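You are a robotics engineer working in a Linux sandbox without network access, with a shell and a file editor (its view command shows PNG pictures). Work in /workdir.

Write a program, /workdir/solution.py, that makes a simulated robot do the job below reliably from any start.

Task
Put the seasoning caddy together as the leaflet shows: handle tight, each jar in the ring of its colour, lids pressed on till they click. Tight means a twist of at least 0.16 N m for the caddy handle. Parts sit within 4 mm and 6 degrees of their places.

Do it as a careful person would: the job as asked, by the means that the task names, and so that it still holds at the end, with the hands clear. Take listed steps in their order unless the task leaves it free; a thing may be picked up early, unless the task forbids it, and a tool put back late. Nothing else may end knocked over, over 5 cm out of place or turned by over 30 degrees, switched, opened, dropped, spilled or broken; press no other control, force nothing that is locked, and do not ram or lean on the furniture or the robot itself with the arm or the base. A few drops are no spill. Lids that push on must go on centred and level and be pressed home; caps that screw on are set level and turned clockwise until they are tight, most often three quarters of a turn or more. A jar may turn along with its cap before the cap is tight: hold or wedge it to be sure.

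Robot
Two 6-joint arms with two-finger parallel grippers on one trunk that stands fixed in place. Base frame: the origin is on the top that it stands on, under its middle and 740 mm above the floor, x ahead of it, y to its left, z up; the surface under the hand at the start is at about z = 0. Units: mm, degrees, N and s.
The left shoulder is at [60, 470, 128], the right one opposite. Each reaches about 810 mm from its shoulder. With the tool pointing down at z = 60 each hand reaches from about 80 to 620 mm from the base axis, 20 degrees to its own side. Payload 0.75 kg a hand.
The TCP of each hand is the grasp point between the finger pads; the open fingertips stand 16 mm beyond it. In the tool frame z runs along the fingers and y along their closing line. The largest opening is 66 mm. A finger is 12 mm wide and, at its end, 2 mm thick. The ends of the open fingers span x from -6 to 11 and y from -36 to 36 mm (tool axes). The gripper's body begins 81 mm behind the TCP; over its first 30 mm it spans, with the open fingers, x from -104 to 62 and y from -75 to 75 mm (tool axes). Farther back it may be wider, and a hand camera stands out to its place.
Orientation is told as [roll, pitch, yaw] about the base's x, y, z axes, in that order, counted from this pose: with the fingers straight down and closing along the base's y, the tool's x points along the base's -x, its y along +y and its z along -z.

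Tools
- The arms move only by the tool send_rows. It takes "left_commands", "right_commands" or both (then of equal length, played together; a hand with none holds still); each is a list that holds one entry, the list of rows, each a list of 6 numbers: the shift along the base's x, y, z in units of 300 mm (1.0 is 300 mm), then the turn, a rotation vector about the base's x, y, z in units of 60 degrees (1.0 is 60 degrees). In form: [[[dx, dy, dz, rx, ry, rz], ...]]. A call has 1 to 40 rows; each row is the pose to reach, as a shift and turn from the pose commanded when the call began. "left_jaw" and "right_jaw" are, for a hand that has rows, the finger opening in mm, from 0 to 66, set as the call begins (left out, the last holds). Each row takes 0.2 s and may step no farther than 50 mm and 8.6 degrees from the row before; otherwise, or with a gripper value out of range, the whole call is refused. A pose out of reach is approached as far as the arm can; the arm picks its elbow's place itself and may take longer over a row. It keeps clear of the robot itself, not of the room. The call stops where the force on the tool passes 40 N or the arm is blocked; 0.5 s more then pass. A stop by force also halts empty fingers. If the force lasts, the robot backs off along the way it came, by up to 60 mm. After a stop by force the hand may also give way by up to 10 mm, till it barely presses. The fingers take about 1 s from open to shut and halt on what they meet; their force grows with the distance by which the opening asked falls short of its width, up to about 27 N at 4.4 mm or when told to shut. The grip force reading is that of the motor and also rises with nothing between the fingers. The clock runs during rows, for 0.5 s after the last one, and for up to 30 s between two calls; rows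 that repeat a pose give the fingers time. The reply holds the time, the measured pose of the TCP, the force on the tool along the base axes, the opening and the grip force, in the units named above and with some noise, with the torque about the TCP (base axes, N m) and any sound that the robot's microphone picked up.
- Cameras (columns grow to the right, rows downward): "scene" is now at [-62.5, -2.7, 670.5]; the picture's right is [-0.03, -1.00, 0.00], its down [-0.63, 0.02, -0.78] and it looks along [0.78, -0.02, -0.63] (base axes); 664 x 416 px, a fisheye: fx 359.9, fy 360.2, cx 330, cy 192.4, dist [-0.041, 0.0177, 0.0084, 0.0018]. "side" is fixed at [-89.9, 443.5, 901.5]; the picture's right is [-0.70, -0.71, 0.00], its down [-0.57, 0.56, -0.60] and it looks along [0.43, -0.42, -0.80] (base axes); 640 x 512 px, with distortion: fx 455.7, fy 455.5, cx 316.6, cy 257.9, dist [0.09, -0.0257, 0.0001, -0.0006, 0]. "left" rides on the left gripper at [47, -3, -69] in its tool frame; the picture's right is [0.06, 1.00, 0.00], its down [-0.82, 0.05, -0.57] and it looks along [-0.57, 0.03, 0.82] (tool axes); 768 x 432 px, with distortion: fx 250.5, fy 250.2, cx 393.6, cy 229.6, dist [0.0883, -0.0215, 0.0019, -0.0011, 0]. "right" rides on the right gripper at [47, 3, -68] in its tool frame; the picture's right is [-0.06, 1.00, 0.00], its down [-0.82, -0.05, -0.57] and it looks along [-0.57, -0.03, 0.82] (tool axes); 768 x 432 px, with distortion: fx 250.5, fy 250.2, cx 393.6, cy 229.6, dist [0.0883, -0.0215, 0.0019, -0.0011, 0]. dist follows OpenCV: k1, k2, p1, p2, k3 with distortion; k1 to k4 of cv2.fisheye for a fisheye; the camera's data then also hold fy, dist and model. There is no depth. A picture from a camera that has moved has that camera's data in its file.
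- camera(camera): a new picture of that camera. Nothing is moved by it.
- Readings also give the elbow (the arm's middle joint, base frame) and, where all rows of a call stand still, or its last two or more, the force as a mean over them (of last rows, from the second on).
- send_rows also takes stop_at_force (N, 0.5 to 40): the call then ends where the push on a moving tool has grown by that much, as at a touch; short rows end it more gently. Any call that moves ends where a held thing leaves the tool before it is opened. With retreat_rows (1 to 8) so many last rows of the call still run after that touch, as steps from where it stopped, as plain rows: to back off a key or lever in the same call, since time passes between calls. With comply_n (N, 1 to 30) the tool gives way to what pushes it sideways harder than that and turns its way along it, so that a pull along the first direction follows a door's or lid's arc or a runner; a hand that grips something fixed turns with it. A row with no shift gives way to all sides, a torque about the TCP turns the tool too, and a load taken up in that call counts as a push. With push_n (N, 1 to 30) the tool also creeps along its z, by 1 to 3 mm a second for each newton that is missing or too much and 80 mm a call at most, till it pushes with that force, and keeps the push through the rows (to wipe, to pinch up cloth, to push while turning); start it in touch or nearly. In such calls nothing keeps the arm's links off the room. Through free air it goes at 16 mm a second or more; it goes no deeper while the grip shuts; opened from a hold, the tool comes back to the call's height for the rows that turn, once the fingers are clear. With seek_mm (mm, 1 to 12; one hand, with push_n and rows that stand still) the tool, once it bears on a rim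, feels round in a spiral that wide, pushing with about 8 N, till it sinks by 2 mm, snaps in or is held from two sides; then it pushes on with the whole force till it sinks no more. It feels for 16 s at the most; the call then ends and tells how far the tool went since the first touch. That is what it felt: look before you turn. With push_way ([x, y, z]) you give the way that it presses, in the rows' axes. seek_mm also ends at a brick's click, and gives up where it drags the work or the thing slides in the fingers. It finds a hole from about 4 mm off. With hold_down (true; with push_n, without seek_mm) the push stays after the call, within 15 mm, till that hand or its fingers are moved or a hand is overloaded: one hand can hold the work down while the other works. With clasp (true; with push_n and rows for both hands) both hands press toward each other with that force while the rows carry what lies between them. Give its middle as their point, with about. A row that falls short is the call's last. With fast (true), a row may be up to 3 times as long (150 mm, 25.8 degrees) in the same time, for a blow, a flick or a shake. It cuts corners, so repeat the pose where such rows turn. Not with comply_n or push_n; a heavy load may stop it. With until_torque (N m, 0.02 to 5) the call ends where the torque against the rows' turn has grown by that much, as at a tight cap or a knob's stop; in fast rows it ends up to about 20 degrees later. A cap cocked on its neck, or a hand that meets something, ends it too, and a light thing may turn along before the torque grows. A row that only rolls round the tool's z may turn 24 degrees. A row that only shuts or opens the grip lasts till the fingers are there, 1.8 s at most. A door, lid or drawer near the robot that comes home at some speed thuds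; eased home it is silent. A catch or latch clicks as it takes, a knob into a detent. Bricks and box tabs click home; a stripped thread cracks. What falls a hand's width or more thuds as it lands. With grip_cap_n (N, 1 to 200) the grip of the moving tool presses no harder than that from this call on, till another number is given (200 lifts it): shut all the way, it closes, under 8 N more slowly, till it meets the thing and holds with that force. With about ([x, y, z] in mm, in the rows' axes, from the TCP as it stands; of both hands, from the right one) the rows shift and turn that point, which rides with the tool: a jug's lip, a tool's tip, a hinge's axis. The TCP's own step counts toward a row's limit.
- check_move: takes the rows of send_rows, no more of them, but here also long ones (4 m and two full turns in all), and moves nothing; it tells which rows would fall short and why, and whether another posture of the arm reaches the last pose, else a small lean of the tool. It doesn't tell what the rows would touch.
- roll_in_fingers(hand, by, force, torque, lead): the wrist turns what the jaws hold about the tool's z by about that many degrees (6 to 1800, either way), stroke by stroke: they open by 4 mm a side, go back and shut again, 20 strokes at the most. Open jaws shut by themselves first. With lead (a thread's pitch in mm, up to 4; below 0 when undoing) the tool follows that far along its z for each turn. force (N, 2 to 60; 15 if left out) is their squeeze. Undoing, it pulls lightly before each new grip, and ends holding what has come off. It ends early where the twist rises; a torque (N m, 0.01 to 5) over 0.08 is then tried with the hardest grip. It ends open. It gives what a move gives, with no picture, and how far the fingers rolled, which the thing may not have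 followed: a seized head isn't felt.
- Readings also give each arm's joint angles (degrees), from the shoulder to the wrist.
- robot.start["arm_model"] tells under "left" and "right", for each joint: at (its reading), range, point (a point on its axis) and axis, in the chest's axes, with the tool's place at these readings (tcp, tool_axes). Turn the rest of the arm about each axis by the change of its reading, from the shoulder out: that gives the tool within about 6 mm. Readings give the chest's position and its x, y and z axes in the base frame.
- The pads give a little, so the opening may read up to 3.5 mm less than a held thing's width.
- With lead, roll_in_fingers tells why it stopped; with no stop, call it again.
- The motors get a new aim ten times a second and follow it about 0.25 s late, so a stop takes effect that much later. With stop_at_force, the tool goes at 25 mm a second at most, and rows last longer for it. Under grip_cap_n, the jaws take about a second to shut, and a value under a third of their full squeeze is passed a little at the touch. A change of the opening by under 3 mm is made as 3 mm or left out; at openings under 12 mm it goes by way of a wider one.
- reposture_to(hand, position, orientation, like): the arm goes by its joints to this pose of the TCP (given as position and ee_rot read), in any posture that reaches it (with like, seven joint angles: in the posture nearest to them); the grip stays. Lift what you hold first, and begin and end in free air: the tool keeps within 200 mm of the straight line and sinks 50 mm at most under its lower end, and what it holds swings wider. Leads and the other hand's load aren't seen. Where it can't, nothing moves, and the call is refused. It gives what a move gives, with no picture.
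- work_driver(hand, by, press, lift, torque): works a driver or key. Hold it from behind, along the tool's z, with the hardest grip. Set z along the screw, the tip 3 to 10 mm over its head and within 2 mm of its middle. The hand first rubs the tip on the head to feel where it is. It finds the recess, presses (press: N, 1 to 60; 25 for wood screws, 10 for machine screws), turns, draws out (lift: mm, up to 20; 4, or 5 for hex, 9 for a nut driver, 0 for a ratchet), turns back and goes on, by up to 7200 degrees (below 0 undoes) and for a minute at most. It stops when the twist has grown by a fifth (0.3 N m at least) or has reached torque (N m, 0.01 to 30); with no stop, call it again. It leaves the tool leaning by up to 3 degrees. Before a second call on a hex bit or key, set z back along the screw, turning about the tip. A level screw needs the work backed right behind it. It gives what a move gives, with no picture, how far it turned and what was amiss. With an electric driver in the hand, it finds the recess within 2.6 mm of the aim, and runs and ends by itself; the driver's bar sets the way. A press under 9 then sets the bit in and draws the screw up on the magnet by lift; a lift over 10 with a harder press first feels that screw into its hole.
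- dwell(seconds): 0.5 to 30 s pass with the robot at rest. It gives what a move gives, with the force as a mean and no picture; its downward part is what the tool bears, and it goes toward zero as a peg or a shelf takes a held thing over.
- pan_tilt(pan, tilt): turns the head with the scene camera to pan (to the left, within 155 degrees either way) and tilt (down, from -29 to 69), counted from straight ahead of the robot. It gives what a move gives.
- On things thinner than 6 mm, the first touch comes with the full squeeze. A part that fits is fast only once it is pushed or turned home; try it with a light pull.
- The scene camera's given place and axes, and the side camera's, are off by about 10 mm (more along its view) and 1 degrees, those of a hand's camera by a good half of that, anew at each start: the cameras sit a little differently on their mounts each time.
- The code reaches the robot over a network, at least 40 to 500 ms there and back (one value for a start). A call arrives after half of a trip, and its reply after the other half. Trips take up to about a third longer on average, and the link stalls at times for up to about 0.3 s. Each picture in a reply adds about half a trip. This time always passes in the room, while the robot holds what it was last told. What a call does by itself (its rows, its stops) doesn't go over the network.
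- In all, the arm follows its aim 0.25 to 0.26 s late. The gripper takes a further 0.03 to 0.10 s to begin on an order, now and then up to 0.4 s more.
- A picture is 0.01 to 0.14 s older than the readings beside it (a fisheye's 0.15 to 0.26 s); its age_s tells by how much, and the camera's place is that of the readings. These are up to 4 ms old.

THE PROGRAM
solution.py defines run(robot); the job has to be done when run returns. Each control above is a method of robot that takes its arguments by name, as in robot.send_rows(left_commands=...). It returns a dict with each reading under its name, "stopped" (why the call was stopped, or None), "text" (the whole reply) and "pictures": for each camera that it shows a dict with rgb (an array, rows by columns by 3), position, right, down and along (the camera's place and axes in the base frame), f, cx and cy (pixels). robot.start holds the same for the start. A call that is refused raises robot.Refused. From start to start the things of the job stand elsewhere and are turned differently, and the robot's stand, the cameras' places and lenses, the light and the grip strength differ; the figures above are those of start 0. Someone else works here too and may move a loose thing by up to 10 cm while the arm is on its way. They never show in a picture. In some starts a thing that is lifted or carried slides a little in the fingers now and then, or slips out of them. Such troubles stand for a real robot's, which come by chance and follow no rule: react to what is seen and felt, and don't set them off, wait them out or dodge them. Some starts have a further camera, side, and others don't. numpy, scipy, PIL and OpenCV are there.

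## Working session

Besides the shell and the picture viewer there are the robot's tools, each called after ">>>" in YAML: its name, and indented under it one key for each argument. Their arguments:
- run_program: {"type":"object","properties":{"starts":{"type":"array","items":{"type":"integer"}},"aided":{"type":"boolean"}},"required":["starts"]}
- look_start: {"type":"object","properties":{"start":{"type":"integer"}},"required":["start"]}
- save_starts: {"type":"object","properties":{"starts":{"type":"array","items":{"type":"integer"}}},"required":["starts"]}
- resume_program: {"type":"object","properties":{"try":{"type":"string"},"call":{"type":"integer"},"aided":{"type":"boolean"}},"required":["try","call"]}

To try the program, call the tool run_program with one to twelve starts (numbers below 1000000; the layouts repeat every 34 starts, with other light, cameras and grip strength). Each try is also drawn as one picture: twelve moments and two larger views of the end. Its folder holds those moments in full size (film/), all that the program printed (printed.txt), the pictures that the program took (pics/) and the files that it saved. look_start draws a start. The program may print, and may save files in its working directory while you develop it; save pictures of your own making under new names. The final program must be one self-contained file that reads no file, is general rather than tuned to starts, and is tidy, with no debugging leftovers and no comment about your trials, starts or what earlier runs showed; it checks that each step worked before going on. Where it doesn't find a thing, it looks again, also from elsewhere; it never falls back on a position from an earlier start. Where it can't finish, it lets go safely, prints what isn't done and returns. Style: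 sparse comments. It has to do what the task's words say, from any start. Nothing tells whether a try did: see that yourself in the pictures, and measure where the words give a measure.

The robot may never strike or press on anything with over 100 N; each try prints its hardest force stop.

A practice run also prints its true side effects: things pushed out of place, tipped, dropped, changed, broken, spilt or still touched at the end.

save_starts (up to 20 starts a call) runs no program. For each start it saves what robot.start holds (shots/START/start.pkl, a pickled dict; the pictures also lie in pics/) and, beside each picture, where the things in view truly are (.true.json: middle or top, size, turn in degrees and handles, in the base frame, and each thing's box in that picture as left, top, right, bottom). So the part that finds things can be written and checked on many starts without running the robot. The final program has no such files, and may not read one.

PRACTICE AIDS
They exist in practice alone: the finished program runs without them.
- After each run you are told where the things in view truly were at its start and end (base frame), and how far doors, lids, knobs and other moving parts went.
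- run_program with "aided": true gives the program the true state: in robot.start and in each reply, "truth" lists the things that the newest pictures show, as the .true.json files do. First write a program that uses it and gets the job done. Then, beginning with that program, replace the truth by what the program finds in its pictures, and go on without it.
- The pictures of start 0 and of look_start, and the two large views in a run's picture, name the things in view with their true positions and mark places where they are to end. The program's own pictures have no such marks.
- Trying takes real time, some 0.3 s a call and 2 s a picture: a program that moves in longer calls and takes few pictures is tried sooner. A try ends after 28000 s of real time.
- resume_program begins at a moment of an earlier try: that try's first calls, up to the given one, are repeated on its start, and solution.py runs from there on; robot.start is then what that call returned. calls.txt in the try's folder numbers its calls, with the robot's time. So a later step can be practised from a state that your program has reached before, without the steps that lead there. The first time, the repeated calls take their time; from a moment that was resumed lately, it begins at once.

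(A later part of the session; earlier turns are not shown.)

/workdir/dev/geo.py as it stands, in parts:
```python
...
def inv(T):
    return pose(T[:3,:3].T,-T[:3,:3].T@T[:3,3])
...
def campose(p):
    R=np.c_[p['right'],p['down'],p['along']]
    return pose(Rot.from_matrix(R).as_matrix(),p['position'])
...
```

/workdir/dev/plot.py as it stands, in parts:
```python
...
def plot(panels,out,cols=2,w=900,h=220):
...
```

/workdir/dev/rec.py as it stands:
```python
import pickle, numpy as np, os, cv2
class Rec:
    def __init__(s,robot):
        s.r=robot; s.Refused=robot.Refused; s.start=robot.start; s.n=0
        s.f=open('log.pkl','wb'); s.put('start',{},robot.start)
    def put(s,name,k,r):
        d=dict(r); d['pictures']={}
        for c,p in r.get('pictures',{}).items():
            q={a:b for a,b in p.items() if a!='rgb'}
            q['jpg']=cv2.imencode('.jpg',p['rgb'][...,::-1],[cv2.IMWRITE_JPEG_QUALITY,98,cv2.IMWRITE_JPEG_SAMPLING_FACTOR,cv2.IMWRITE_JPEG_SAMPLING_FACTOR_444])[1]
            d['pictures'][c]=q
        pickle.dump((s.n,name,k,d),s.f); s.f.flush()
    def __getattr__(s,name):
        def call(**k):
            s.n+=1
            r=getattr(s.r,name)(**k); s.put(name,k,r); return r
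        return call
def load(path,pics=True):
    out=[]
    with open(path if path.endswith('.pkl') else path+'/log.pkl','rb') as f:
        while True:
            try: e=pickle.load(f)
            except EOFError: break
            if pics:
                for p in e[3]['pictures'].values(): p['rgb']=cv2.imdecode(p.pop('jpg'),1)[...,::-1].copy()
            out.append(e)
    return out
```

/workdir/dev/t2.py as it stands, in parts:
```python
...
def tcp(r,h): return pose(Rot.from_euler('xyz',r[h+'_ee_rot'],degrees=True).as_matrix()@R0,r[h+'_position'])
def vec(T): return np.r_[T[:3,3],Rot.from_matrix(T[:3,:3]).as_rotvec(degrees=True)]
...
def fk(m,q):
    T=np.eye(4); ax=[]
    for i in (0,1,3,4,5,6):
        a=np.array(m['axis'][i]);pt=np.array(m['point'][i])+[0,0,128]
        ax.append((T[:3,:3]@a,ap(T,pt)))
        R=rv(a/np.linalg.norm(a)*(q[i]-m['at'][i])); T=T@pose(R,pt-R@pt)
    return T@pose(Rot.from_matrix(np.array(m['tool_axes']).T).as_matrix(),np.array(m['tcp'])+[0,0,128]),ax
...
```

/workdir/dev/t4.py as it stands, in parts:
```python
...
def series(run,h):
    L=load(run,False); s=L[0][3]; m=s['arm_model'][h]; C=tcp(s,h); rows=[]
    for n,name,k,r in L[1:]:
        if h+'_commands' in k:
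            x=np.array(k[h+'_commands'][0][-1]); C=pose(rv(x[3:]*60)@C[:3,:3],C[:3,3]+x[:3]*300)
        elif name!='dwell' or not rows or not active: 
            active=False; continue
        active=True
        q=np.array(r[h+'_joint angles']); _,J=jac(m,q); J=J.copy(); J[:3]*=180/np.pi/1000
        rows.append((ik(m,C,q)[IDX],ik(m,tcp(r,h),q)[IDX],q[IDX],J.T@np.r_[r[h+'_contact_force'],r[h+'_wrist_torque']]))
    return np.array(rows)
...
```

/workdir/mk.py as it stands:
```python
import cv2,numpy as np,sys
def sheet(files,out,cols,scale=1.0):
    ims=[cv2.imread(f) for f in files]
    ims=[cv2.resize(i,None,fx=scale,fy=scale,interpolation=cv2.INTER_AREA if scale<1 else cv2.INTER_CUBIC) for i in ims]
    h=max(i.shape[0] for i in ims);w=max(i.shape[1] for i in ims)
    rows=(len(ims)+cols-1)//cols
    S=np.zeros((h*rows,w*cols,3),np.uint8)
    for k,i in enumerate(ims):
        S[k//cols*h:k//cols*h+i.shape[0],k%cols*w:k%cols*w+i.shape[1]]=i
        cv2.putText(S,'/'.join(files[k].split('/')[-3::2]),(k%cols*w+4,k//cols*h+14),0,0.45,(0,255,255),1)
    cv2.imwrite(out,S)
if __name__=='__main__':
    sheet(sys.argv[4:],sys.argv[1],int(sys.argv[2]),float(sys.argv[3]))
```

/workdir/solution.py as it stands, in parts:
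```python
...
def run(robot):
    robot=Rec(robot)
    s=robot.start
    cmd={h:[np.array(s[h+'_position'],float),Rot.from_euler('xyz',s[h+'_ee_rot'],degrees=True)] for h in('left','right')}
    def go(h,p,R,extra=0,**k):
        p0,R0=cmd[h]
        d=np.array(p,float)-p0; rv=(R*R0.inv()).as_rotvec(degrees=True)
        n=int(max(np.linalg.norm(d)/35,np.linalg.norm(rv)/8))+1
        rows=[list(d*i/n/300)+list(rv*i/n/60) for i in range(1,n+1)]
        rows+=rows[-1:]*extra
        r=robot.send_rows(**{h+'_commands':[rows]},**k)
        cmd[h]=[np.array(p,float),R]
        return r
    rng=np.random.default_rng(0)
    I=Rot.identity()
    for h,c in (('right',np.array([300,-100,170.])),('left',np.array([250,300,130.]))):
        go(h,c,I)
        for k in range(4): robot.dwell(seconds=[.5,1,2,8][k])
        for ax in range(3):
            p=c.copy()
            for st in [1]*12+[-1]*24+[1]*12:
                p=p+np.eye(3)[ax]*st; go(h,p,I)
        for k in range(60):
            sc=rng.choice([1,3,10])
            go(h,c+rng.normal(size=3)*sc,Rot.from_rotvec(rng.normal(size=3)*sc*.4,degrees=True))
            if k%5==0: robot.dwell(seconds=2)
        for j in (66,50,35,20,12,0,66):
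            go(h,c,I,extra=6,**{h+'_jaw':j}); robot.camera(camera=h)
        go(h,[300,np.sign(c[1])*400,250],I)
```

View /workdir/view/a.png

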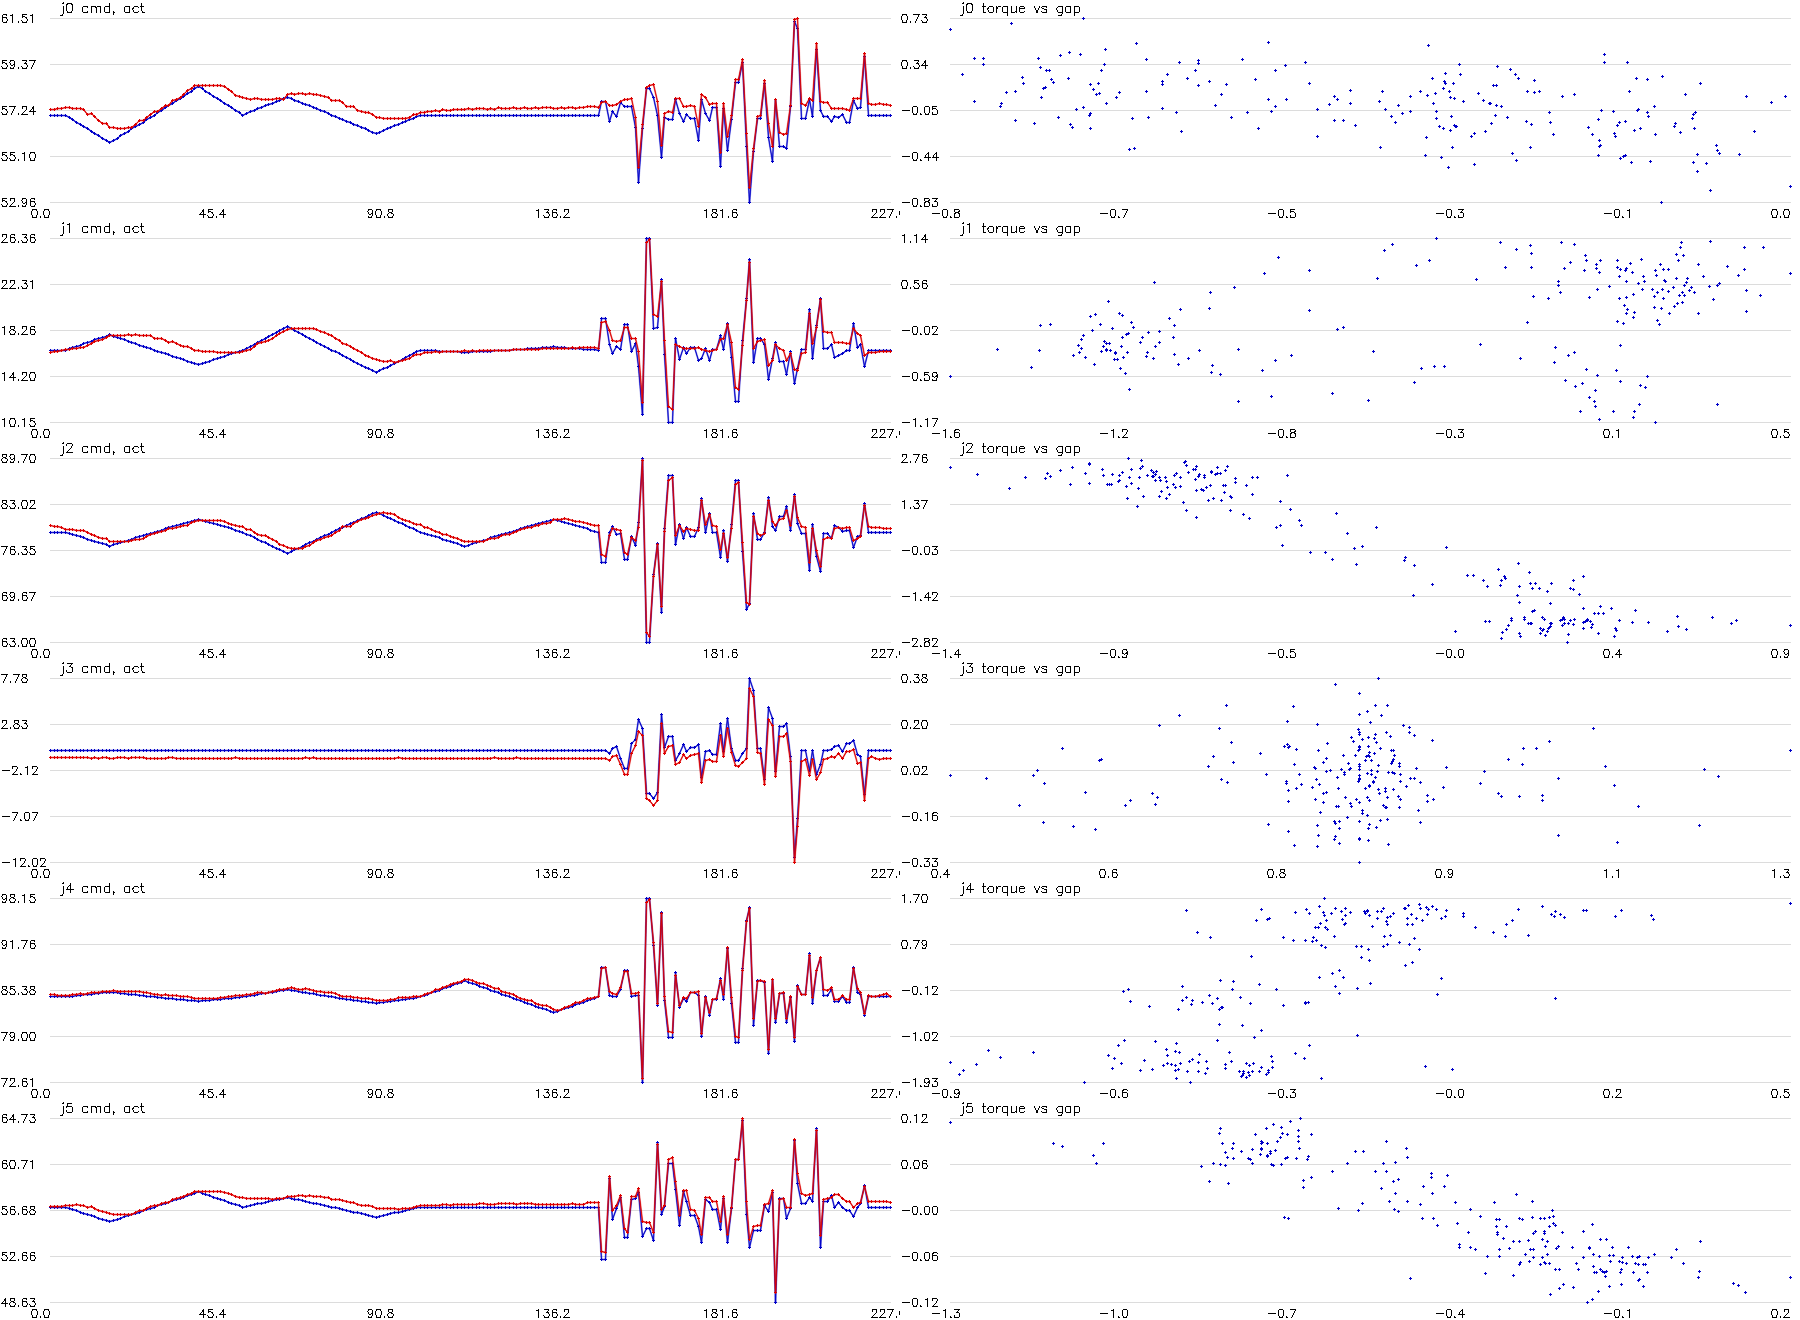

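```bash
cd /workdir; ls -l --time-style=full-iso runs/007_start2 | cut -c30-; cat > dev/t5.py <<'E'
import sys; sys.path.insert(0,'dev')
from t4 import *
P=[]
A=series('runs/007_start2','right')[:-1];B=series('runs/007_start2','left')[:-1]
for j in (0,1,2,4,5):
    for X in(A,B): P+=[(f'j{j} gap vs cmd',[(X[:149,0,j],X[:149,0,j]-X[:149,1,j])])]
plot(P,'view/a.png',w=700,h=200)
for X in (A,B):
    print('dwell',(X[:5,0]-X[:5,1]).round(2))
    G=X[:,0]-X[:,1]; D=np.diff(X[:,1],axis=0)
    for j in range(6):
        for lo,hi in((.15,1),(1,3),(3,30)):
            u=(D[:,j]>lo)&(D[:,j]<hi);d=(D[:,j]<-lo)&(D[:,j]>-hi)
            print(f'j{j} {lo}: up {G[1:][u,j].mean():.2f}+-{G[1:][u,j].std():.2f} dn {G[1:][d,j].mean():.2f}+-{G[1:][d,j].std():.2f}',end=' | ')
        print()
E
python3 dev/t5.py 2>/dev/null; python3 mk.py view/b.png 3 0.85 $(ls runs/007_start2/pics/*_right.png | sed -n 2,7p)
```

```text
024 1970-01-01 00:00:00.000000000 +0000 calls.txt
096 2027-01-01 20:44:05.912800389 +0000 film
575 1970-01-01 00:00:00.000000000 +0000 film.png
668 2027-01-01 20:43:51.651107345 +0000 log.pkl
096 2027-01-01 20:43:50.303712101 +0000 pics
  0 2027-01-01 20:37:06.714852232 +0000 printed.txt
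458 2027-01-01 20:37:06.440184595 +0000 solution.py
dwell [[-0.28  0.22 -0.99  0.8  -0.27 -0.06]
 [-0.28  0.12 -0.79  0.74 -0.27 -0.05]
 [-0.3   0.16 -0.81  0.77 -0.16 -0.08]
 [-0.29  0.08 -0.64  0.77 -0.25 -0.07]
 [-0.33 -0.   -0.48  0.8  -0.19 -0.11]]
j0 0.15: up -0.10+-0.06 dn -0.68+-0.06 | j0 1: up -0.15+-0.08 dn -0.61+-0.08 | j0 3: up -0.11+-0.00 dn -0.65+-0.05 | 
j1 0.15: up 0.19+-0.07 dn -1.08+-0.27 | j1 1: up 0.24+-0.12 dn -1.26+-0.16 | j1 3: up 0.34+-0.10 dn -1.23+-0.10 | 
j2 0.15: up 0.20+-0.12 dn -0.74+-0.18 | j2 1: up 0.35+-0.20 dn -0.91+-0.10 | j2 3: up 0.42+-0.21 dn -1.03+-0.23 | 
j3 0.15: up 0.90+-0.13 dn 0.74+-0.07 | j3 1: up 1.08+-0.10 dn 0.60+-0.13 | j3 3: up 1.06+-0.14 dn 0.53+-0.06 | 
j4 0.15: up -0.18+-0.11 dn -0.40+-0.10 | j4 1: up 0.03+-0.15 dn -0.40+-0.17 | j4 3: up 0.12+-0.17 dn -0.60+-0.18 | 
j5 0.15: up -0.29+-0.28 dn -0.73+-0.13 | j5 1: up -0.12+-0.12 dn -0.76+-0.22 | j5 3: up -0.07+-0.15 dn -0.80+-0.19 | 
dwell [[-0.01  0.84  0.18  0.42 -0.43 -0.15]
 [-0.2   0.83  0.15  0.65 -0.45 -0.51]
 [-0.16  0.8   0.11  0.58 -0.46 -0.45]
 [-0.22  0.82  0.07  0.58 -0.44 -0.51]
 [-0.26  0.83 -0.1   0.58 -0.42 -0.46]]
j0 0.15: up -0.24+-0.09 dn -0.95+-0.10 | j0 1: up -0.34+-0.11 dn -1.04+-0.16 | j0 3: up -0.36+-0.16 dn -1.05+-0.08 | 
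j1 0.15: up 0.79+-0.15 dn 0.12+-0.11 | j1 1: up 0.93+-0.10 dn 0.05+-0.16 | j1 3: up 0.98+-0.06 dn 0.17+-0.11 | 
j2 0.15: up 0.25+-0.10 dn -0.65+-0.08 | j2 1: up 0.26+-0.08 dn -0.79+-0.09 | j2 3: up 0.30+-0.14 dn -0.81+-0.10 | 
j3 0.15: up 0.96+-0.13 dn 0.68+-0.14 | j3 1: up 0.93+-0.15 dn 0.56+-0.14 | j3 3: up 1.08+-0.15 dn 0.55+-0.11 | 
j4 0.15: up -0.37+-0.11 dn -0.52+-0.10 | j4 1: up -0.28+-0.15 dn -0.62+-0.15 | j4 3: up -0.22+-0.20 dn -0.68+-0.15 | 
j5 0.15: up -0.57+-0.11 dn -1.21+-0.17 | j5 1: up -0.49+-0.19 dn -1.28+-0.13 | j5 3: up -0.45+-0.23 dn -1.41+-0.18 | 
```

View /workdir/view/a.png

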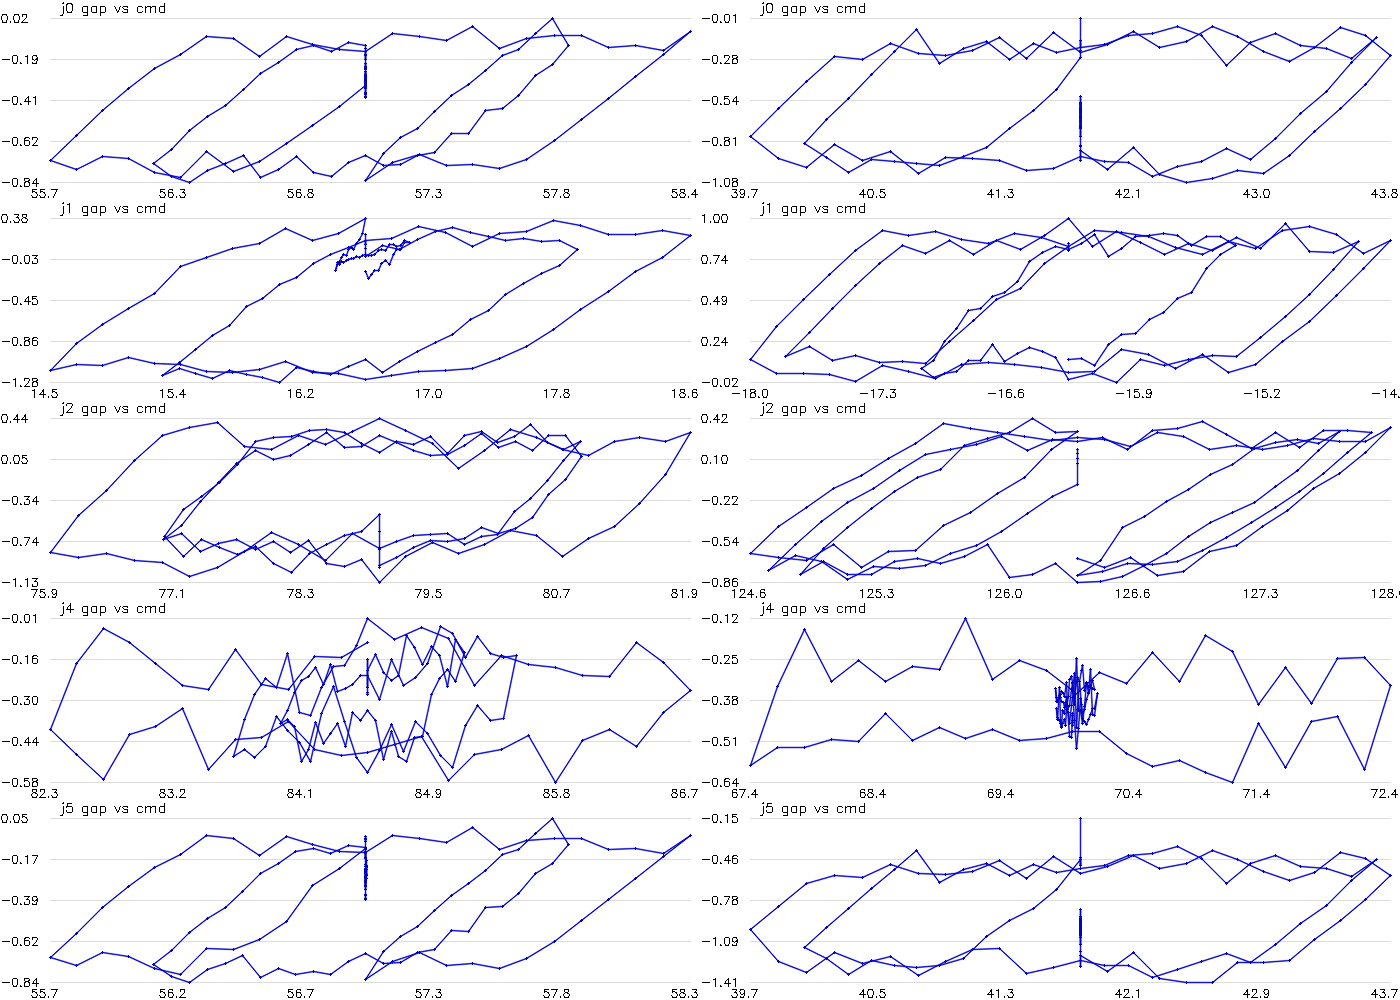

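View /workdir/view/b.png

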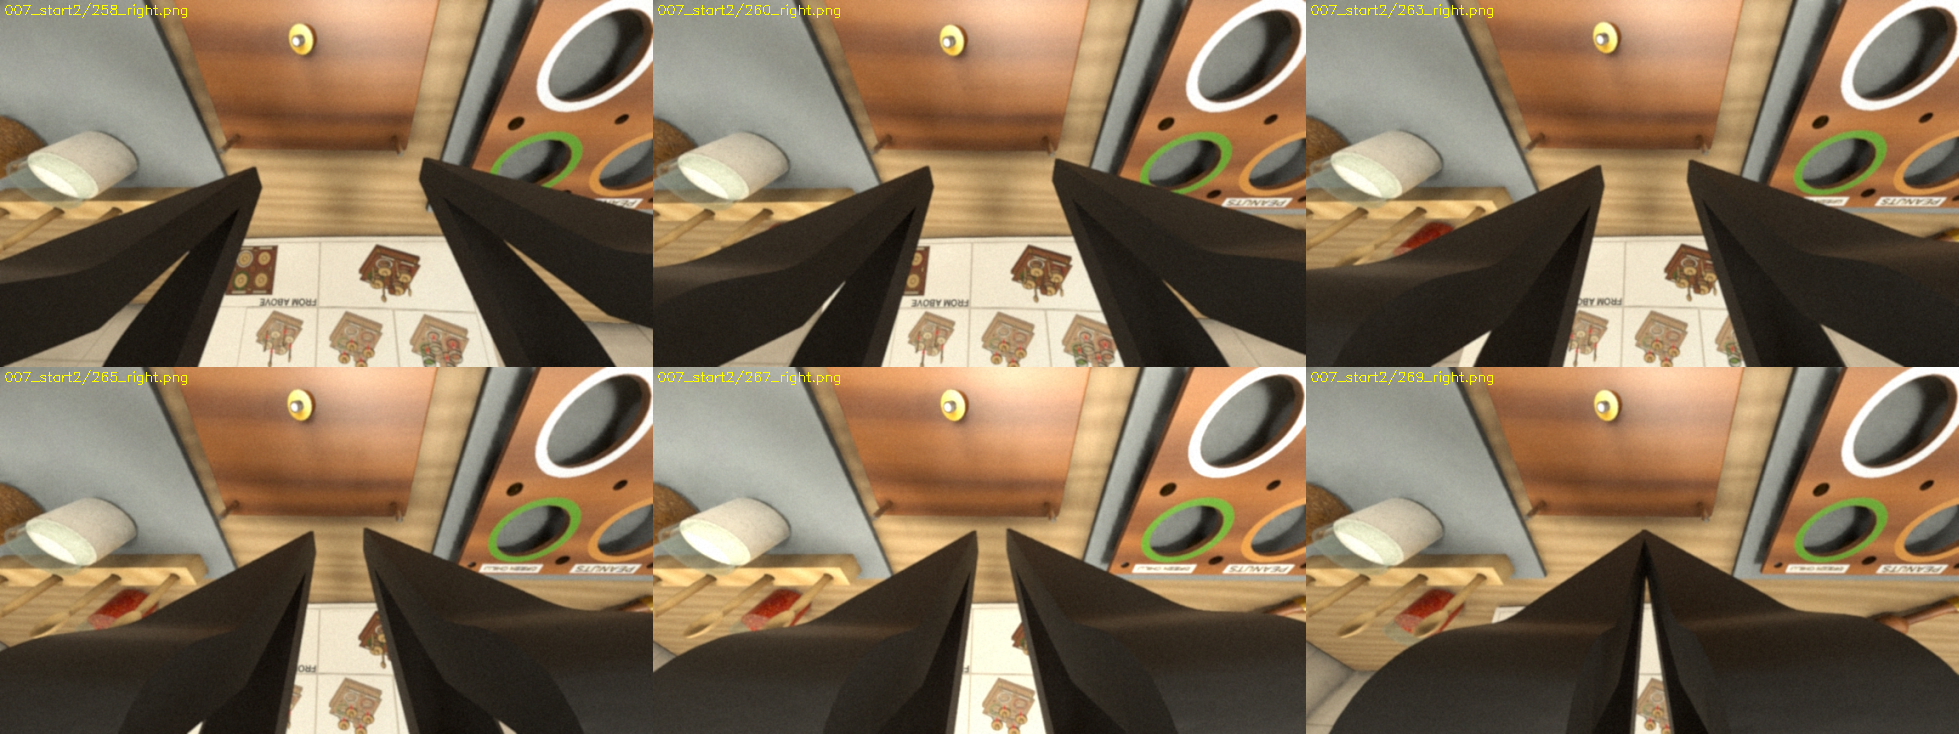

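```bash
cd /workdir; ls -l --time-style=full-iso runs/006_start*/{log.pkl,solution.py} | cut -c30-
python3 - <<'E'
import pickle,numpy as np,sys
sys.path.insert(0,'dev')
from t2 import *
for s in (0,1,2,3,4,5):
    d=pickle.load(open(f'shots/{s}/start.pkl','rb'))
    for h in('left','right'):
        m=d['arm_model'][h]; T,_=fk(m,m['at']); p=d['pictures'][h]
        Z,ax=fk(m,[0]*7)
        print(s,h,vec(inv(tcp(d,h))@campose(p)),vec(inv(T)@campose(p)),p['f'],p['cx'])
    if s<2:
        for a,p in ax: print('   ',a.round(3),p.round(1))
        print(Z.round(3))
    p=d['pictures']['scene']; print('   scene',p['position'],d['head pan, tilt'],p['f'],d['chest position'],list(d['pictures']))
E
```

```text
509 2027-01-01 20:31:25.768768327 +0000 runs/006_start2/log.pkl
563 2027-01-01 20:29:54.360764471 +0000 runs/006_start2/solution.py
898 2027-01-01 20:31:03.348767381 +0000 runs/006_start9/log.pkl
563 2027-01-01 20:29:54.851477809 +0000 runs/006_start9/solution.py
0 left [ 47.79  -2.11 -67.96 -28.16 -26.49  83.66] [ 47.83  -2.11 -68.03 -28.16 -26.52  83.59] 250.5 393.6
0 right [ 47.94   2.88 -69.37 -26.96 -28.53  90.18] [ 47.96   3.11 -69.26 -26.96 -28.57  90.18] 250.5 393.6
    [0. 0. 1.] [  60. -470.   80.]
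    [0. 1. 0.] [  60. -470.  128.]
    [0. 1. 0.] [ 119.6 -470.1  428. ]
    [ 0. -0.  1.] [ 119.6 -470.   628. ]
    [ 0.  1. -0.] [ 119.6 -470.   728.1]
    [0. 0. 1.] [ 119.7 -470.1  832.8]
[[   1.     -0.     -0.    119.63]
 [   0.      1.      0.   -469.99]
 [   0.     -0.      1.    927.86]
 [   0.      0.      0.      1.  ]]
   scene [-62.5  -2.7 670.5] [-1.6, 38.9] 359.9 [0.2, 0.0, 128.1] ['scene', 'right', 'left', 'side']
1 left [ 48.8   -2.31 -67.2  -28.21 -26.46  83.68] [ 48.97  -2.2  -67.22 -28.16 -26.45  83.63] 250.5 393.6
1 right [ 48.49   2.82 -69.16 -27.   -28.53  90.21] [ 48.15   3.08 -69.3  -26.94 -28.53  90.22] 250.5 393.6
    [0. 0. 1.] [  60. -470.   80.]
    [-0.  1.  0.] [  60. -470.  128.]
    [-0.  1. -0.] [ 119.6 -470.   428. ]
    [ 0. -0.  1.] [ 119.7 -470.   628. ]
    [-0.  1.  0.] [ 119.6 -470.   728. ]
    [ 0. -0.  1.] [ 119.6 -470.1  832.8]
[[   1.     -0.     -0.    119.58]
 [   0.      1.     -0.   -470.05]
 [   0.      0.      1.    927.8 ]
 [   0.      0.      0.      1.  ]]
   scene [-109.   -34.9  628.4] [-34.3, 68.5] 359.9 [-0.0, -0.1, 127.9] ['scene', 'right', 'left', 'side']
2 left [ 47.89  -2.43 -67.6  -28.06 -26.44  83.59] [ 47.98  -2.21 -67.71 -28.08 -26.39  83.55] 250.5 393.6
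2 right [ 48.33   3.08 -69.28 -26.83 -28.51  90.09] [ 48.03   3.23 -69.29 -26.87 -28.48  90.12] 250.5 393.6
   scene [-71.9  -3.8 654.6] [-2.4, 48.6] 359.9 [0.0, 0.0, 128.0] ['scene', 'right', 'left', 'side']
3 left [ 47.83  -2.24 -67.79 -27.9  -26.38  83.7 ] [ 48.04  -2.15 -67.78 -27.95 -26.34  83.65] 250.5 393.6
3 right [ 48.05   2.94 -69.49 -26.68 -28.39  90.29] [ 47.91   3.1  -69.46 -26.72 -28.42  90.22] 250.5 393.6
   scene [-91.8  -6.3 633.4] [-5.3, 64.1] 359.9 [-0.1, 0.2, 128.1] ['scene', 'right', 'left', 'side']
4 left [ 47.53  -2.36 -67.89 -28.03 -26.42  83.61] [ 47.77  -1.98 -67.86 -28.06 -26.43  83.61] 250.5 393.6
4 right [ 48.2    2.88 -69.32 -26.82 -28.47  90.21] [ 47.93   3.   -69.3  -26.83 -28.51  90.2 ] 250.5 393.6
   scene [-67.9   7.6 661.1] [4.7, 44.6] 359.9 [0.0, 0.0, 127.9] ['scene', 'right', 'left', 'side']
5 left [ 47.71  -2.04 -68.1  -28.11 -26.47  83.6 ] [ 48.    -2.2  -68.   -28.14 -26.44  83.59] 250.5 393.6
5 right [ 48.03   3.16 -69.3  -26.94 -28.51  90.2 ] [ 47.92   3.17 -69.41 -26.91 -28.51  90.17] 250.5 393.6
   scene [-84.2 -10.9 640.9] [-8.1, 58.2] 359.9 [0.1, 0.0, 128.1] ['scene', 'right', 'left', 'side']
```

```bash
cd /workdir; mkdir -p src; cat > src/a_geom.py <<'E'
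"""Assembles the seasoning caddy: spacers, plate, handle, jars, lids, spoons. Units: mm, degrees."""
import itertools

import cv2
import numpy as np
from scipy.spatial.transform import Rotation

UP = np.array([0.0, 0.0, 1.0])
DOWNWARD = np.diag([-1.0, 1.0, -1.0])
CORNERS = np.array([(1, 1), (-1, 1), (-1, -1), (1, -1)], float)


class Retry(Exception):
    """A step went wrong in a way that a fresh look may mend."""


class GiveUp(Exception):
    """The job can't be finished."""


# ---------------------------------------------------------------- geometry

def norm(v, axis=-1):
    return np.sqrt(np.sum(np.square(v), axis=axis))


def unit(v):
    v = np.asarray(v, float)
    return v / (norm(v)[..., None] + 1e-12)


def wrap(angle, period=360.0):
    return (angle + period / 2) % period - period / 2


def turn(vector):
    return Rotation.from_rotvec(vector, degrees=True).as_matrix()


def spin(axis, angle):
    """Rotation matrices about one coordinate axis."""
    angle = np.radians(angle)
    R = np.zeros(np.shape(angle) + (3, 3))
    i, j = (axis + 1) % 3, (axis + 2) % 3
    R[..., axis, axis] = 1
    R[..., i, i] = R[..., j, j] = np.cos(angle)
    R[..., j, i] = np.sin(angle)
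    R[..., i, j] = -np.sin(angle)
    return R


def swing(a, b):
    """The shortest rotation vector that takes direction a to b."""
    axis = np.cross(a, b)
    if norm(axis) < 1e-9 and np.dot(a, b) < 0:
        return 180 * unit(np.cross(a, [0.6, 0.8, 0.0]))
    return unit(axis) * np.degrees(np.arctan2(norm(axis), np.dot(a, b)))


def pose(R=None, p=(0, 0, 0)):
    R = np.eye(3) if R is None else R
    T = np.zeros(np.broadcast_shapes(R.shape[:-2], np.shape(p)[:-1]) + (4, 4))
    T[..., :3, :3], T[..., :3, 3], T[..., 3, 3] = R, p, 1
    return T


def flat(x, y, z=0.0, yaw=0.0):
    return pose(spin(2, yaw), (x, y, z))


def inverse(T):
    R = np.swapaxes(T[..., :3, :3], -1, -2)
    return pose(R, -(R @ T[..., :3, 3:])[..., 0])


def carry(T, points):
    return np.asarray(points, float) @ np.swapaxes(T[..., :3, :3], -1, -2) + (
        T[:3, 3] if T.ndim == 2 else T[..., None, :3, 3])


def shifted(T, shift):
    return pose(T[..., :3, :3], T[..., :3, 3] + shift)


def twist(T):
    return np.concatenate([T[..., :3, 3], Rotation.from_matrix(T[..., :3, :3]).as_rotvec(degrees=True)], -1)


def untwist(x):
    x = np.asarray(x, float)
    return pose(turn(x[..., 3:]), x[..., :3])


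def yaw_of(T):
    return np.degrees(np.arctan2(T[..., 1, 0] - T[..., 0, 1], T[..., 0, 0] + T[..., 1, 1]))


def bearing(v):
    return np.degrees(np.arctan2(v[..., 1], v[..., 0]))


def lean_of(T):
    return np.degrees(np.arccos(np.clip(T[..., 2, 2], -1, 1)))


def tool_turn(yaw, pitch=0.0, roll=0.0):
    """Fingers down; a positive pitch lowers the camera's side of the hand."""
    return spin(2, yaw) @ spin(1, -np.asarray(pitch, float)) @ spin(0, roll) @ DOWNWARD


E
cat > src/b_arm.py <<'E'
# ---------------------------------------------------------------- arms

ELBOW_SET, UPPER_RISE, FOREARM, WRIST_TO_TCP = 59.55, 300.0, 300.0, 199.8
JOINT_LOW = np.array([-170.0, -100, 24, -100, 14, -167])
JOINT_HIGH = np.array([170.0, 67, 174, 100, 122, 167])
JOINT_PLAY = np.array([0.31, 0.55, 0.48, 0.12, 0.12, 0.3])


def forward(q):
    """The tool's pose from the shoulder for joint angles q."""
    q = np.asarray(q, float)
    upper = spin(2, q[..., 0]) @ spin(1, q[..., 1])
    fore = upper @ spin(1, q[..., 2])
    R = fore @ spin(2, q[..., 3]) @ spin(1, q[..., 4]) @ spin(2, q[..., 5])
    return pose(R, upper @ [ELBOW_SET, 0, UPPER_RISE] + fore[..., 2] * FOREARM + R[..., 2] * WRIST_TO_TCP)


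def backward(T):
    """Joint angles for poses from the shoulder; the elbow's is negative beyond reach."""
    wrist = T[..., :3, 3] - T[..., :3, 2] * WRIST_TO_TCP
    out, high = norm(wrist[..., :2]), wrist[..., 2]
    upper, bent = np.hypot(ELBOW_SET, UPPER_RISE), np.arctan2(ELBOW_SET, UPPER_RISE)
    cosine = (out ** 2 + high ** 2 - upper ** 2 - FOREARM ** 2) / (2 * upper * FOREARM)
    fold = np.arccos(np.clip(cosine, -1, 1))
    lift = np.arctan2(out, high) - np.arctan2(FOREARM * np.sin(fold), upper + FOREARM * np.cos(fold)) - bent
    q0, q1, q2 = bearing(wrist), np.degrees(lift), np.degrees(fold + bent)
    W = np.swapaxes(spin(2, q0) @ spin(1, q1 + q2), -1, -2) @ T[..., :3, :3]
    q5 = np.degrees(np.arctan2(W[..., 2, 1], -W[..., 2, 0]))
    return np.stack([q0, q1, q2 - 500 * np.maximum(cosine - 1, 0), bearing(W[..., :3, 2]), lean_of(W), q5], -1)


def straight(A, B, step=20.0, angle=6.0):
    """Poses along a straight line, without the first."""
    shift, rotation = B[:3, 3] - A[:3, 3], twist(B @ inverse(A))[3:]
    n = int(max(norm(shift) / step, norm(rotation) / angle)) + 1
    t = np.arange(1, n + 1)[:, None] / n
    return pose(turn(t * rotation) @ A[:3, :3], A[:3, 3] + t * shift)


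class Arm:
    """One arm. Poses are true ones: the readings put right by the calibration."""

    SPREAD = np.array([1.0, 0.6, 0.6, 2.5, 2.5, 3.5, 3.0, 3.0, 4.0, 0.6, 0.6, 0.6,
                       0.4, 0.4, 0.4, 0.1, 0.1, 0.1])

    def __init__(self, robot, side):
        self.robot, self.side = robot, side
        start = robot.start
        self.shoulder = np.add(start["arm_model"][side]["point"][1], start["chest position"])
        self.errors = np.zeros(18)  # joint offsets, camera mount, shoulder mount
        self.gap = np.zeros(6)  # where each joint's aim lies within its friction band
        self.note(start)
        self.lens = inverse(self.read_pose(start)) @ camera_pose(start["pictures"][side])
        self.jaw = self.width
        self.load = None

    def read_pose(self, reply):
        R = Rotation.from_euler("xyz", reply[self.side + "_ee_rot"], degrees=True).as_matrix()
        return pose(R @ DOWNWARD, reply[self.side + "_position"])

    def note(self, reply):
        self.q = backward(shifted(self.read_pose(reply), -self.shoulder))
        self.width = reply[self.side + "_width"]
        self.force = np.array(reply[self.side + "_contact_force"])
        self.clock = reply["clock"]

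    def tool_at(self, q, errors=None):
        errors = self.errors if errors is None else errors
        return shifted(untwist(errors[12:]) @ forward(q + errors[:6]), self.shoulder)

    def mount(self, errors=None):
        errors = self.errors if errors is None else errors
        return pose(turn(errors[9:12]) @ self.lens[:3, :3], self.lens[:3, 3] + errors[6:9])

    @property
    def tool(self):
        return self.tool_at(self.q)

    def joints(self, T):
        q = backward(inverse(untwist(self.errors[12:])) @ shifted(T, -self.shoulder)) - self.errors[:6]
        q[..., 5] = wrap(q[..., 5])
        return q

    def slack(self, T):
        """How many degrees the tightest joint has to spare at these poses."""
        q = self.joints(T)
        return np.minimum(q - JOINT_LOW, JOINT_HIGH - q).min(-1)

    def route(self, A, B, pace=1.0):
        """Poses round the shoulder from A to B that keep a level load level and don't overturn the wrist."""
        tip = swing(B[2, :3], A[2, :3])
        yaw = yaw_of(B[:3, :3] @ (A[:3, :3] @ turn(tip)).T)
        a, b = A[:3, 3] - self.shoulder, B[:3, 3] - self.shoulder
        sweep = wrap(bearing(b) - bearing(a))
        roll = self.joints(B)[5] - self.joints(A)[5]
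        yaw += 360 * round((sweep - roll - yaw) / 360)
        length = np.hypot(norm(b - a), 0.3 * np.radians(sweep) * max(norm(a), norm(b)))
        n = int(max(length / 42, np.hypot(yaw, norm(tip)) / 7.6) / pace) + 1
        t = np.arange(1, n + 1) / n
        out = norm(a[:2]) + t * (norm(b[:2]) - norm(a[:2]))
        way = np.radians(bearing(a) + t * sweep)
        places = np.c_[out * np.cos(way), out * np.sin(way), a[2] + t * (b[2] - a[2])] + self.shoulder
        path = pose(spin(2, t * yaw) @ A[:3, :3] @ turn(t[:, None] * tip), places)
        for _ in range(30):
            far = self.slack(path[:-1]) < -2
            if not far.any():
                break
            path[:-1][far, :2, 3] -= 5 * np.c_[np.cos(way), np.sin(way)][:-1][far]
        return path

    def rows_for(self, joints):
        """Rows through these joint angles, each joint aimed ahead by its friction band."""
        gap, last, aims = self.gap.copy(), self.q, [self.q + self.gap]
        for q in joints:
            moves = np.abs(q - last) > 0.03
            gap = np.where(moves, np.sign(q - last) * JOINT_PLAY, gap)
            last = np.where(moves, q, last)
            step = twist(forward(last + gap) @ inverse(forward(aims[-1])))
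            shift = norm(forward(last + gap)[:3, 3] - forward(aims[-1])[:3, 3])
            parts = int(max(shift / 48, norm(step[3:]) / 8.3)) + 1
            aims += list(np.linspace(aims[-1], last + gap, parts + 1)[1:])
        return np.array(aims)

    def send(self, aims, jaw=None, **options):
        T = forward(aims)
        rows = np.c_[(T[1:, :3, 3] - T[0, :3, 3]) / 300, twist(T[1:] @ inverse(T[0]))[:, 3:] / 60]
        options[self.side + "_commands"] = [rows.round(6).tolist()]
        if jaw is not None:
            self.jaw = options[self.side + "_jaw"] = float(np.clip(jaw, 0, 66))
        before = self.q
        reply = self.robot.send_rows(**options)
        self.note(reply)
        lag = aims[-1] - self.q
        moved = np.abs(self.q - before) > 0.4
        heading = np.sign(aims[-1] - aims[max(len(aims) - 3, 0)])
        self.gap = np.where(moved & (heading != 0), heading * JOINT_PLAY, np.clip(lag, -JOINT_PLAY, JOINT_PLAY))
        if reply["stopped"]:
            self.gap = np.zeros(6)
        return reply

    def follow(self, path, jaw=None, hold=0, **options):
        joints = self.joints(np.reshape(path, (-1, 4, 4)))
        if np.minimum(joints - JOINT_LOW, JOINT_HIGH - joints).min() < -6:
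            raise Retry("a pose is out of reach")
        aims = self.rows_for(joints)
        aims = np.vstack([aims] + [aims[-1]] * hold)
        while len(aims) > 41:
            reply = self.send(aims[:41], jaw, **options)
            if reply["stopped"]:
                return reply
            aims, jaw = aims[40:], None
        return self.send(aims, jaw, **options)

    def line(self, T, step=20.0, **options):
        return self.follow(straight(self.tool, T, step), **options)

    def stay(self, rows=1, **options):
        gap = self.gap
        reply = self.send(np.tile(self.q + gap, (rows + 1, 1)), **options)
        self.gap = gap
        return reply

    def settle(self, T, point=(0, 0, 0), within=0.5, height=1.5, tries=5):
        """Brings a point of the tool to where it is at pose T; the wrist makes up the last millimetres."""
        goal = carry(T, point)
        for _ in range(tries):
            miss = goal - carry(self.tool, point)
            askew = norm(twist(T @ inverse(self.tool))[3:])
            if abs(miss[2]) > height or norm(miss[:2]) > max(within, 3.0) or askew > 1.5:
                self.follow(T)
            elif norm(miss[:2]) > within:
                self.nudge(miss, point)
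            else:
                break
        return goal - carry(self.tool, point)

    def nudge(self, miss, point):
        here = self.tool
        moved = self.tool_at(self.q + 0.1 * np.eye(6))
        J = np.r_[(carry(moved, [point])[:, 0] - carry(here, point)).T, twist(moved @ inverse(here))[:, 3:].T] / 0.1
        weight = np.array([1, 1, 0.3, 0.05, 0.05, 1.0])
        free = [3, 4, 5] if abs(here[2, 2]) > 0.9 else [0, 2, 3, 4, 5]
        step = np.zeros(6)
        step[free] = np.linalg.lstsq(J[:, free] * weight[:, None], np.r_[miss, 0, 0, 0] * weight, rcond=None)[0]
        aims = self.rows_for([self.q + step])
        aims[1:] -= np.where(step == 0, self.gap, 0)
        return self.send(aims)


E
cat > src/c_view.py <<'E'
# ---------------------------------------------------------------- pictures

def camera_pose(picture):
    R = Rotation.from_matrix(np.c_[picture["right"], picture["down"], picture["along"]]).as_matrix()
    return pose(R, picture["position"])


E
cat > build.py <<'E'
import glob,sys
src=''.join(open(f).read() for f in sorted(glob.glob('/workdir/src/[a-z]_*.py')))
open('/workdir/dev/lib.py','w').write(src)
if len(sys.argv)>1:
    if sys.argv[1]!='final': src+='\n\nimport sys; sys.path.insert(0,"/workdir/dev")\nfrom rec import Rec\n'+open(sys.argv[1]).read()
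    open('/workdir/solution.py','w').write(src.rstrip()+'\n')
E
cat > dev/x1.py <<'E'
def run(robot):
    robot=Rec(robot); out=open('out.txt','w')
    A={h:Arm(robot,h) for h in('left','right')}
    T={}
    for t in robot.start['truth']: T.setdefault(t['name'],[]).append(t)
    def goto(a,G,**k):
        h=max(G[2,3],170)
        P=a.tool; U=shifted(P,[0,0,max(0,170-P[2,3])]); V=shifted(G,[0,0,h-G[2,3]])
        if min(a.slack(G),a.slack(V))<0: return False
        path=np.concatenate([straight(P,U,40),a.route(U,V),straight(V,G,40)]) if norm(G[:3,3]-P[:3,3])>150 else a.route(P,G)
        r=a.follow(path,**k)
        print('go',(a.tool[:3,3]-G[:3,3]).round(1),r['stopped'],[l for l in r['text'].split('\n') if 'reach' in l],file=out,flush=True)
        return True
    def orbit(a,c,yaws,d,pitch=lambda i:0,roll=lambda i:0,x=12):
        for i,y in enumerate(yaws):
            R=tool_turn(y,pitch(i),roll(i)); G=pose(R,np.array(c)-R@[x,0,d])
            if goto(a,G): robot.camera(camera=a.side)
    L,Rr=A['left'],A['right']
    c=lambda n,k=0:np.array(T[n][k]['centre'])
    rng=np.random.default_rng(1); rp=lambda i:rng.uniform(-22,22); rr=lambda i:rng.uniform(-12,12)
    goto(Rr,pose(tool_turn(0),(250,-470,250)))
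    orbit(L,c('jar holder plate'),np.arange(100,-200,-37),125,rp,rr,x=0)
    orbit(L,c('caddy base'),np.arange(-200,110,37),110,rp,rr,x=0)
    for k in range(2): orbit(L,c('brass spacer',k),[0,-60,-120],50,lambda i:[0,20,-20][i],x=0)
    orbit(L,c('caddy handle'),[-120,-70,-20,30],55,lambda i:[0,20,-20,0][i],x=5)
    goto(L,pose(tool_turn(0),(250,470,250)))
    orbit(Rr,c('caddy base'),np.arange(-100,200,37),110,rp,rr,x=0)
    orbit(Rr,c('jar holder plate'),[120,90,60],160,lambda i:20,x=-80)
    orbit(Rr,c('jar lid'),[120,60,0,-60],55,lambda i:[0,20,-20,0][i],x=10)
    for n in ('sugar jar','peanut jar','chilli flake jar','green chilli jar'): orbit(Rr,c(n),[0,60],115,lambda i:[0,15][i],x=0)
    orbit(Rr,c('seasoning spoon',1)+[0,0,45],[-90,-45,0,45,90,135,180],55,lambda i:10,x=0)
    G=pose(tool_turn(0),(300,-150,170)); goto(Rr,G)
    for i in range(12):
        G2=shifted(G,rng.normal(size=3)*[4,4,8]); n=robot.n
        print('settle',Rr.settle(G2,(0,0,15),within=.3).round(2),robot.n-n,end=' ',file=out)
        G3=shifted(Rr.tool,[0,0,-15]); Rr.line(G3,5); print('down',(carry(Rr.tool,(0,0,15))-carry(G3,(0,0,15))).round(2),file=out)
    goto(Rr,pose(tool_turn(0),(250,-100,230)))
    R=tool_turn(-90,55); goto(L,pose(R,np.array([250,-100,290])-R@[20,0,200])); 
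    for y in (0,45,90,135,180): goto(Rr,pose(tool_turn(y),(250,-100,200))); robot.camera(camera='left'); robot.camera(camera='scene')
E
python3 build.py dev/x1.py; python3 - <<'E'
import sys,pickle; sys.path.insert(0,'dev')
from lib import *
class R: start=pickle.load(open('shots/0/start.pkl','rb'))
for h in('left','right'):
    a=Arm(R,h); print(a.q.round(1),R.start[h+'_joint angles'],a.tool[:3,3])
    P=a.route(a.tool,pose(tool_turn(170,20),(300,100,150))); print(a.joints(P)[::6].round()); print(len(a.rows_for(a.joints(P))),len(P))
print(tool_turn(0,30)@[47,0,-69])
E
```

```text
[-63.7  36.5  38.4  -0.  106.3 -63.2] [63.7, 36.6, 0.0, 38.2, 0.1, 106.5, 63.1] [286.9  11.3 212.1]
[[-64.  35.  42.   1. 104. -56.]
 [-63.  24.  63.   2.  88. -11.]
 [-58.  18.  76.  -5.  79.  38.]
 [-53.  19.  77. -15.  83.  88.]
 [-51.  26.  69. -14.  97. 132.]]
27 26
[ 4.920e+01 -1.000e-01  7.450e+01 -1.000e-01  1.068e+02  4.900e+01] [49.1, -0.1, 0.0, 74.5, 0.0, 106.8, 48.8] [ 285.  -210.   309.3]
[[ 50.   1.  74.  -1. 105.  43.]
 [ 55.  10.  71.  -1.  93.   3.]
 [ 57.  23.  61.   7.  88. -39.]
 [ 58.  47.  27.  17. 103. -78.]]
40 23
[-75.20319398   0.          36.25575286]
```

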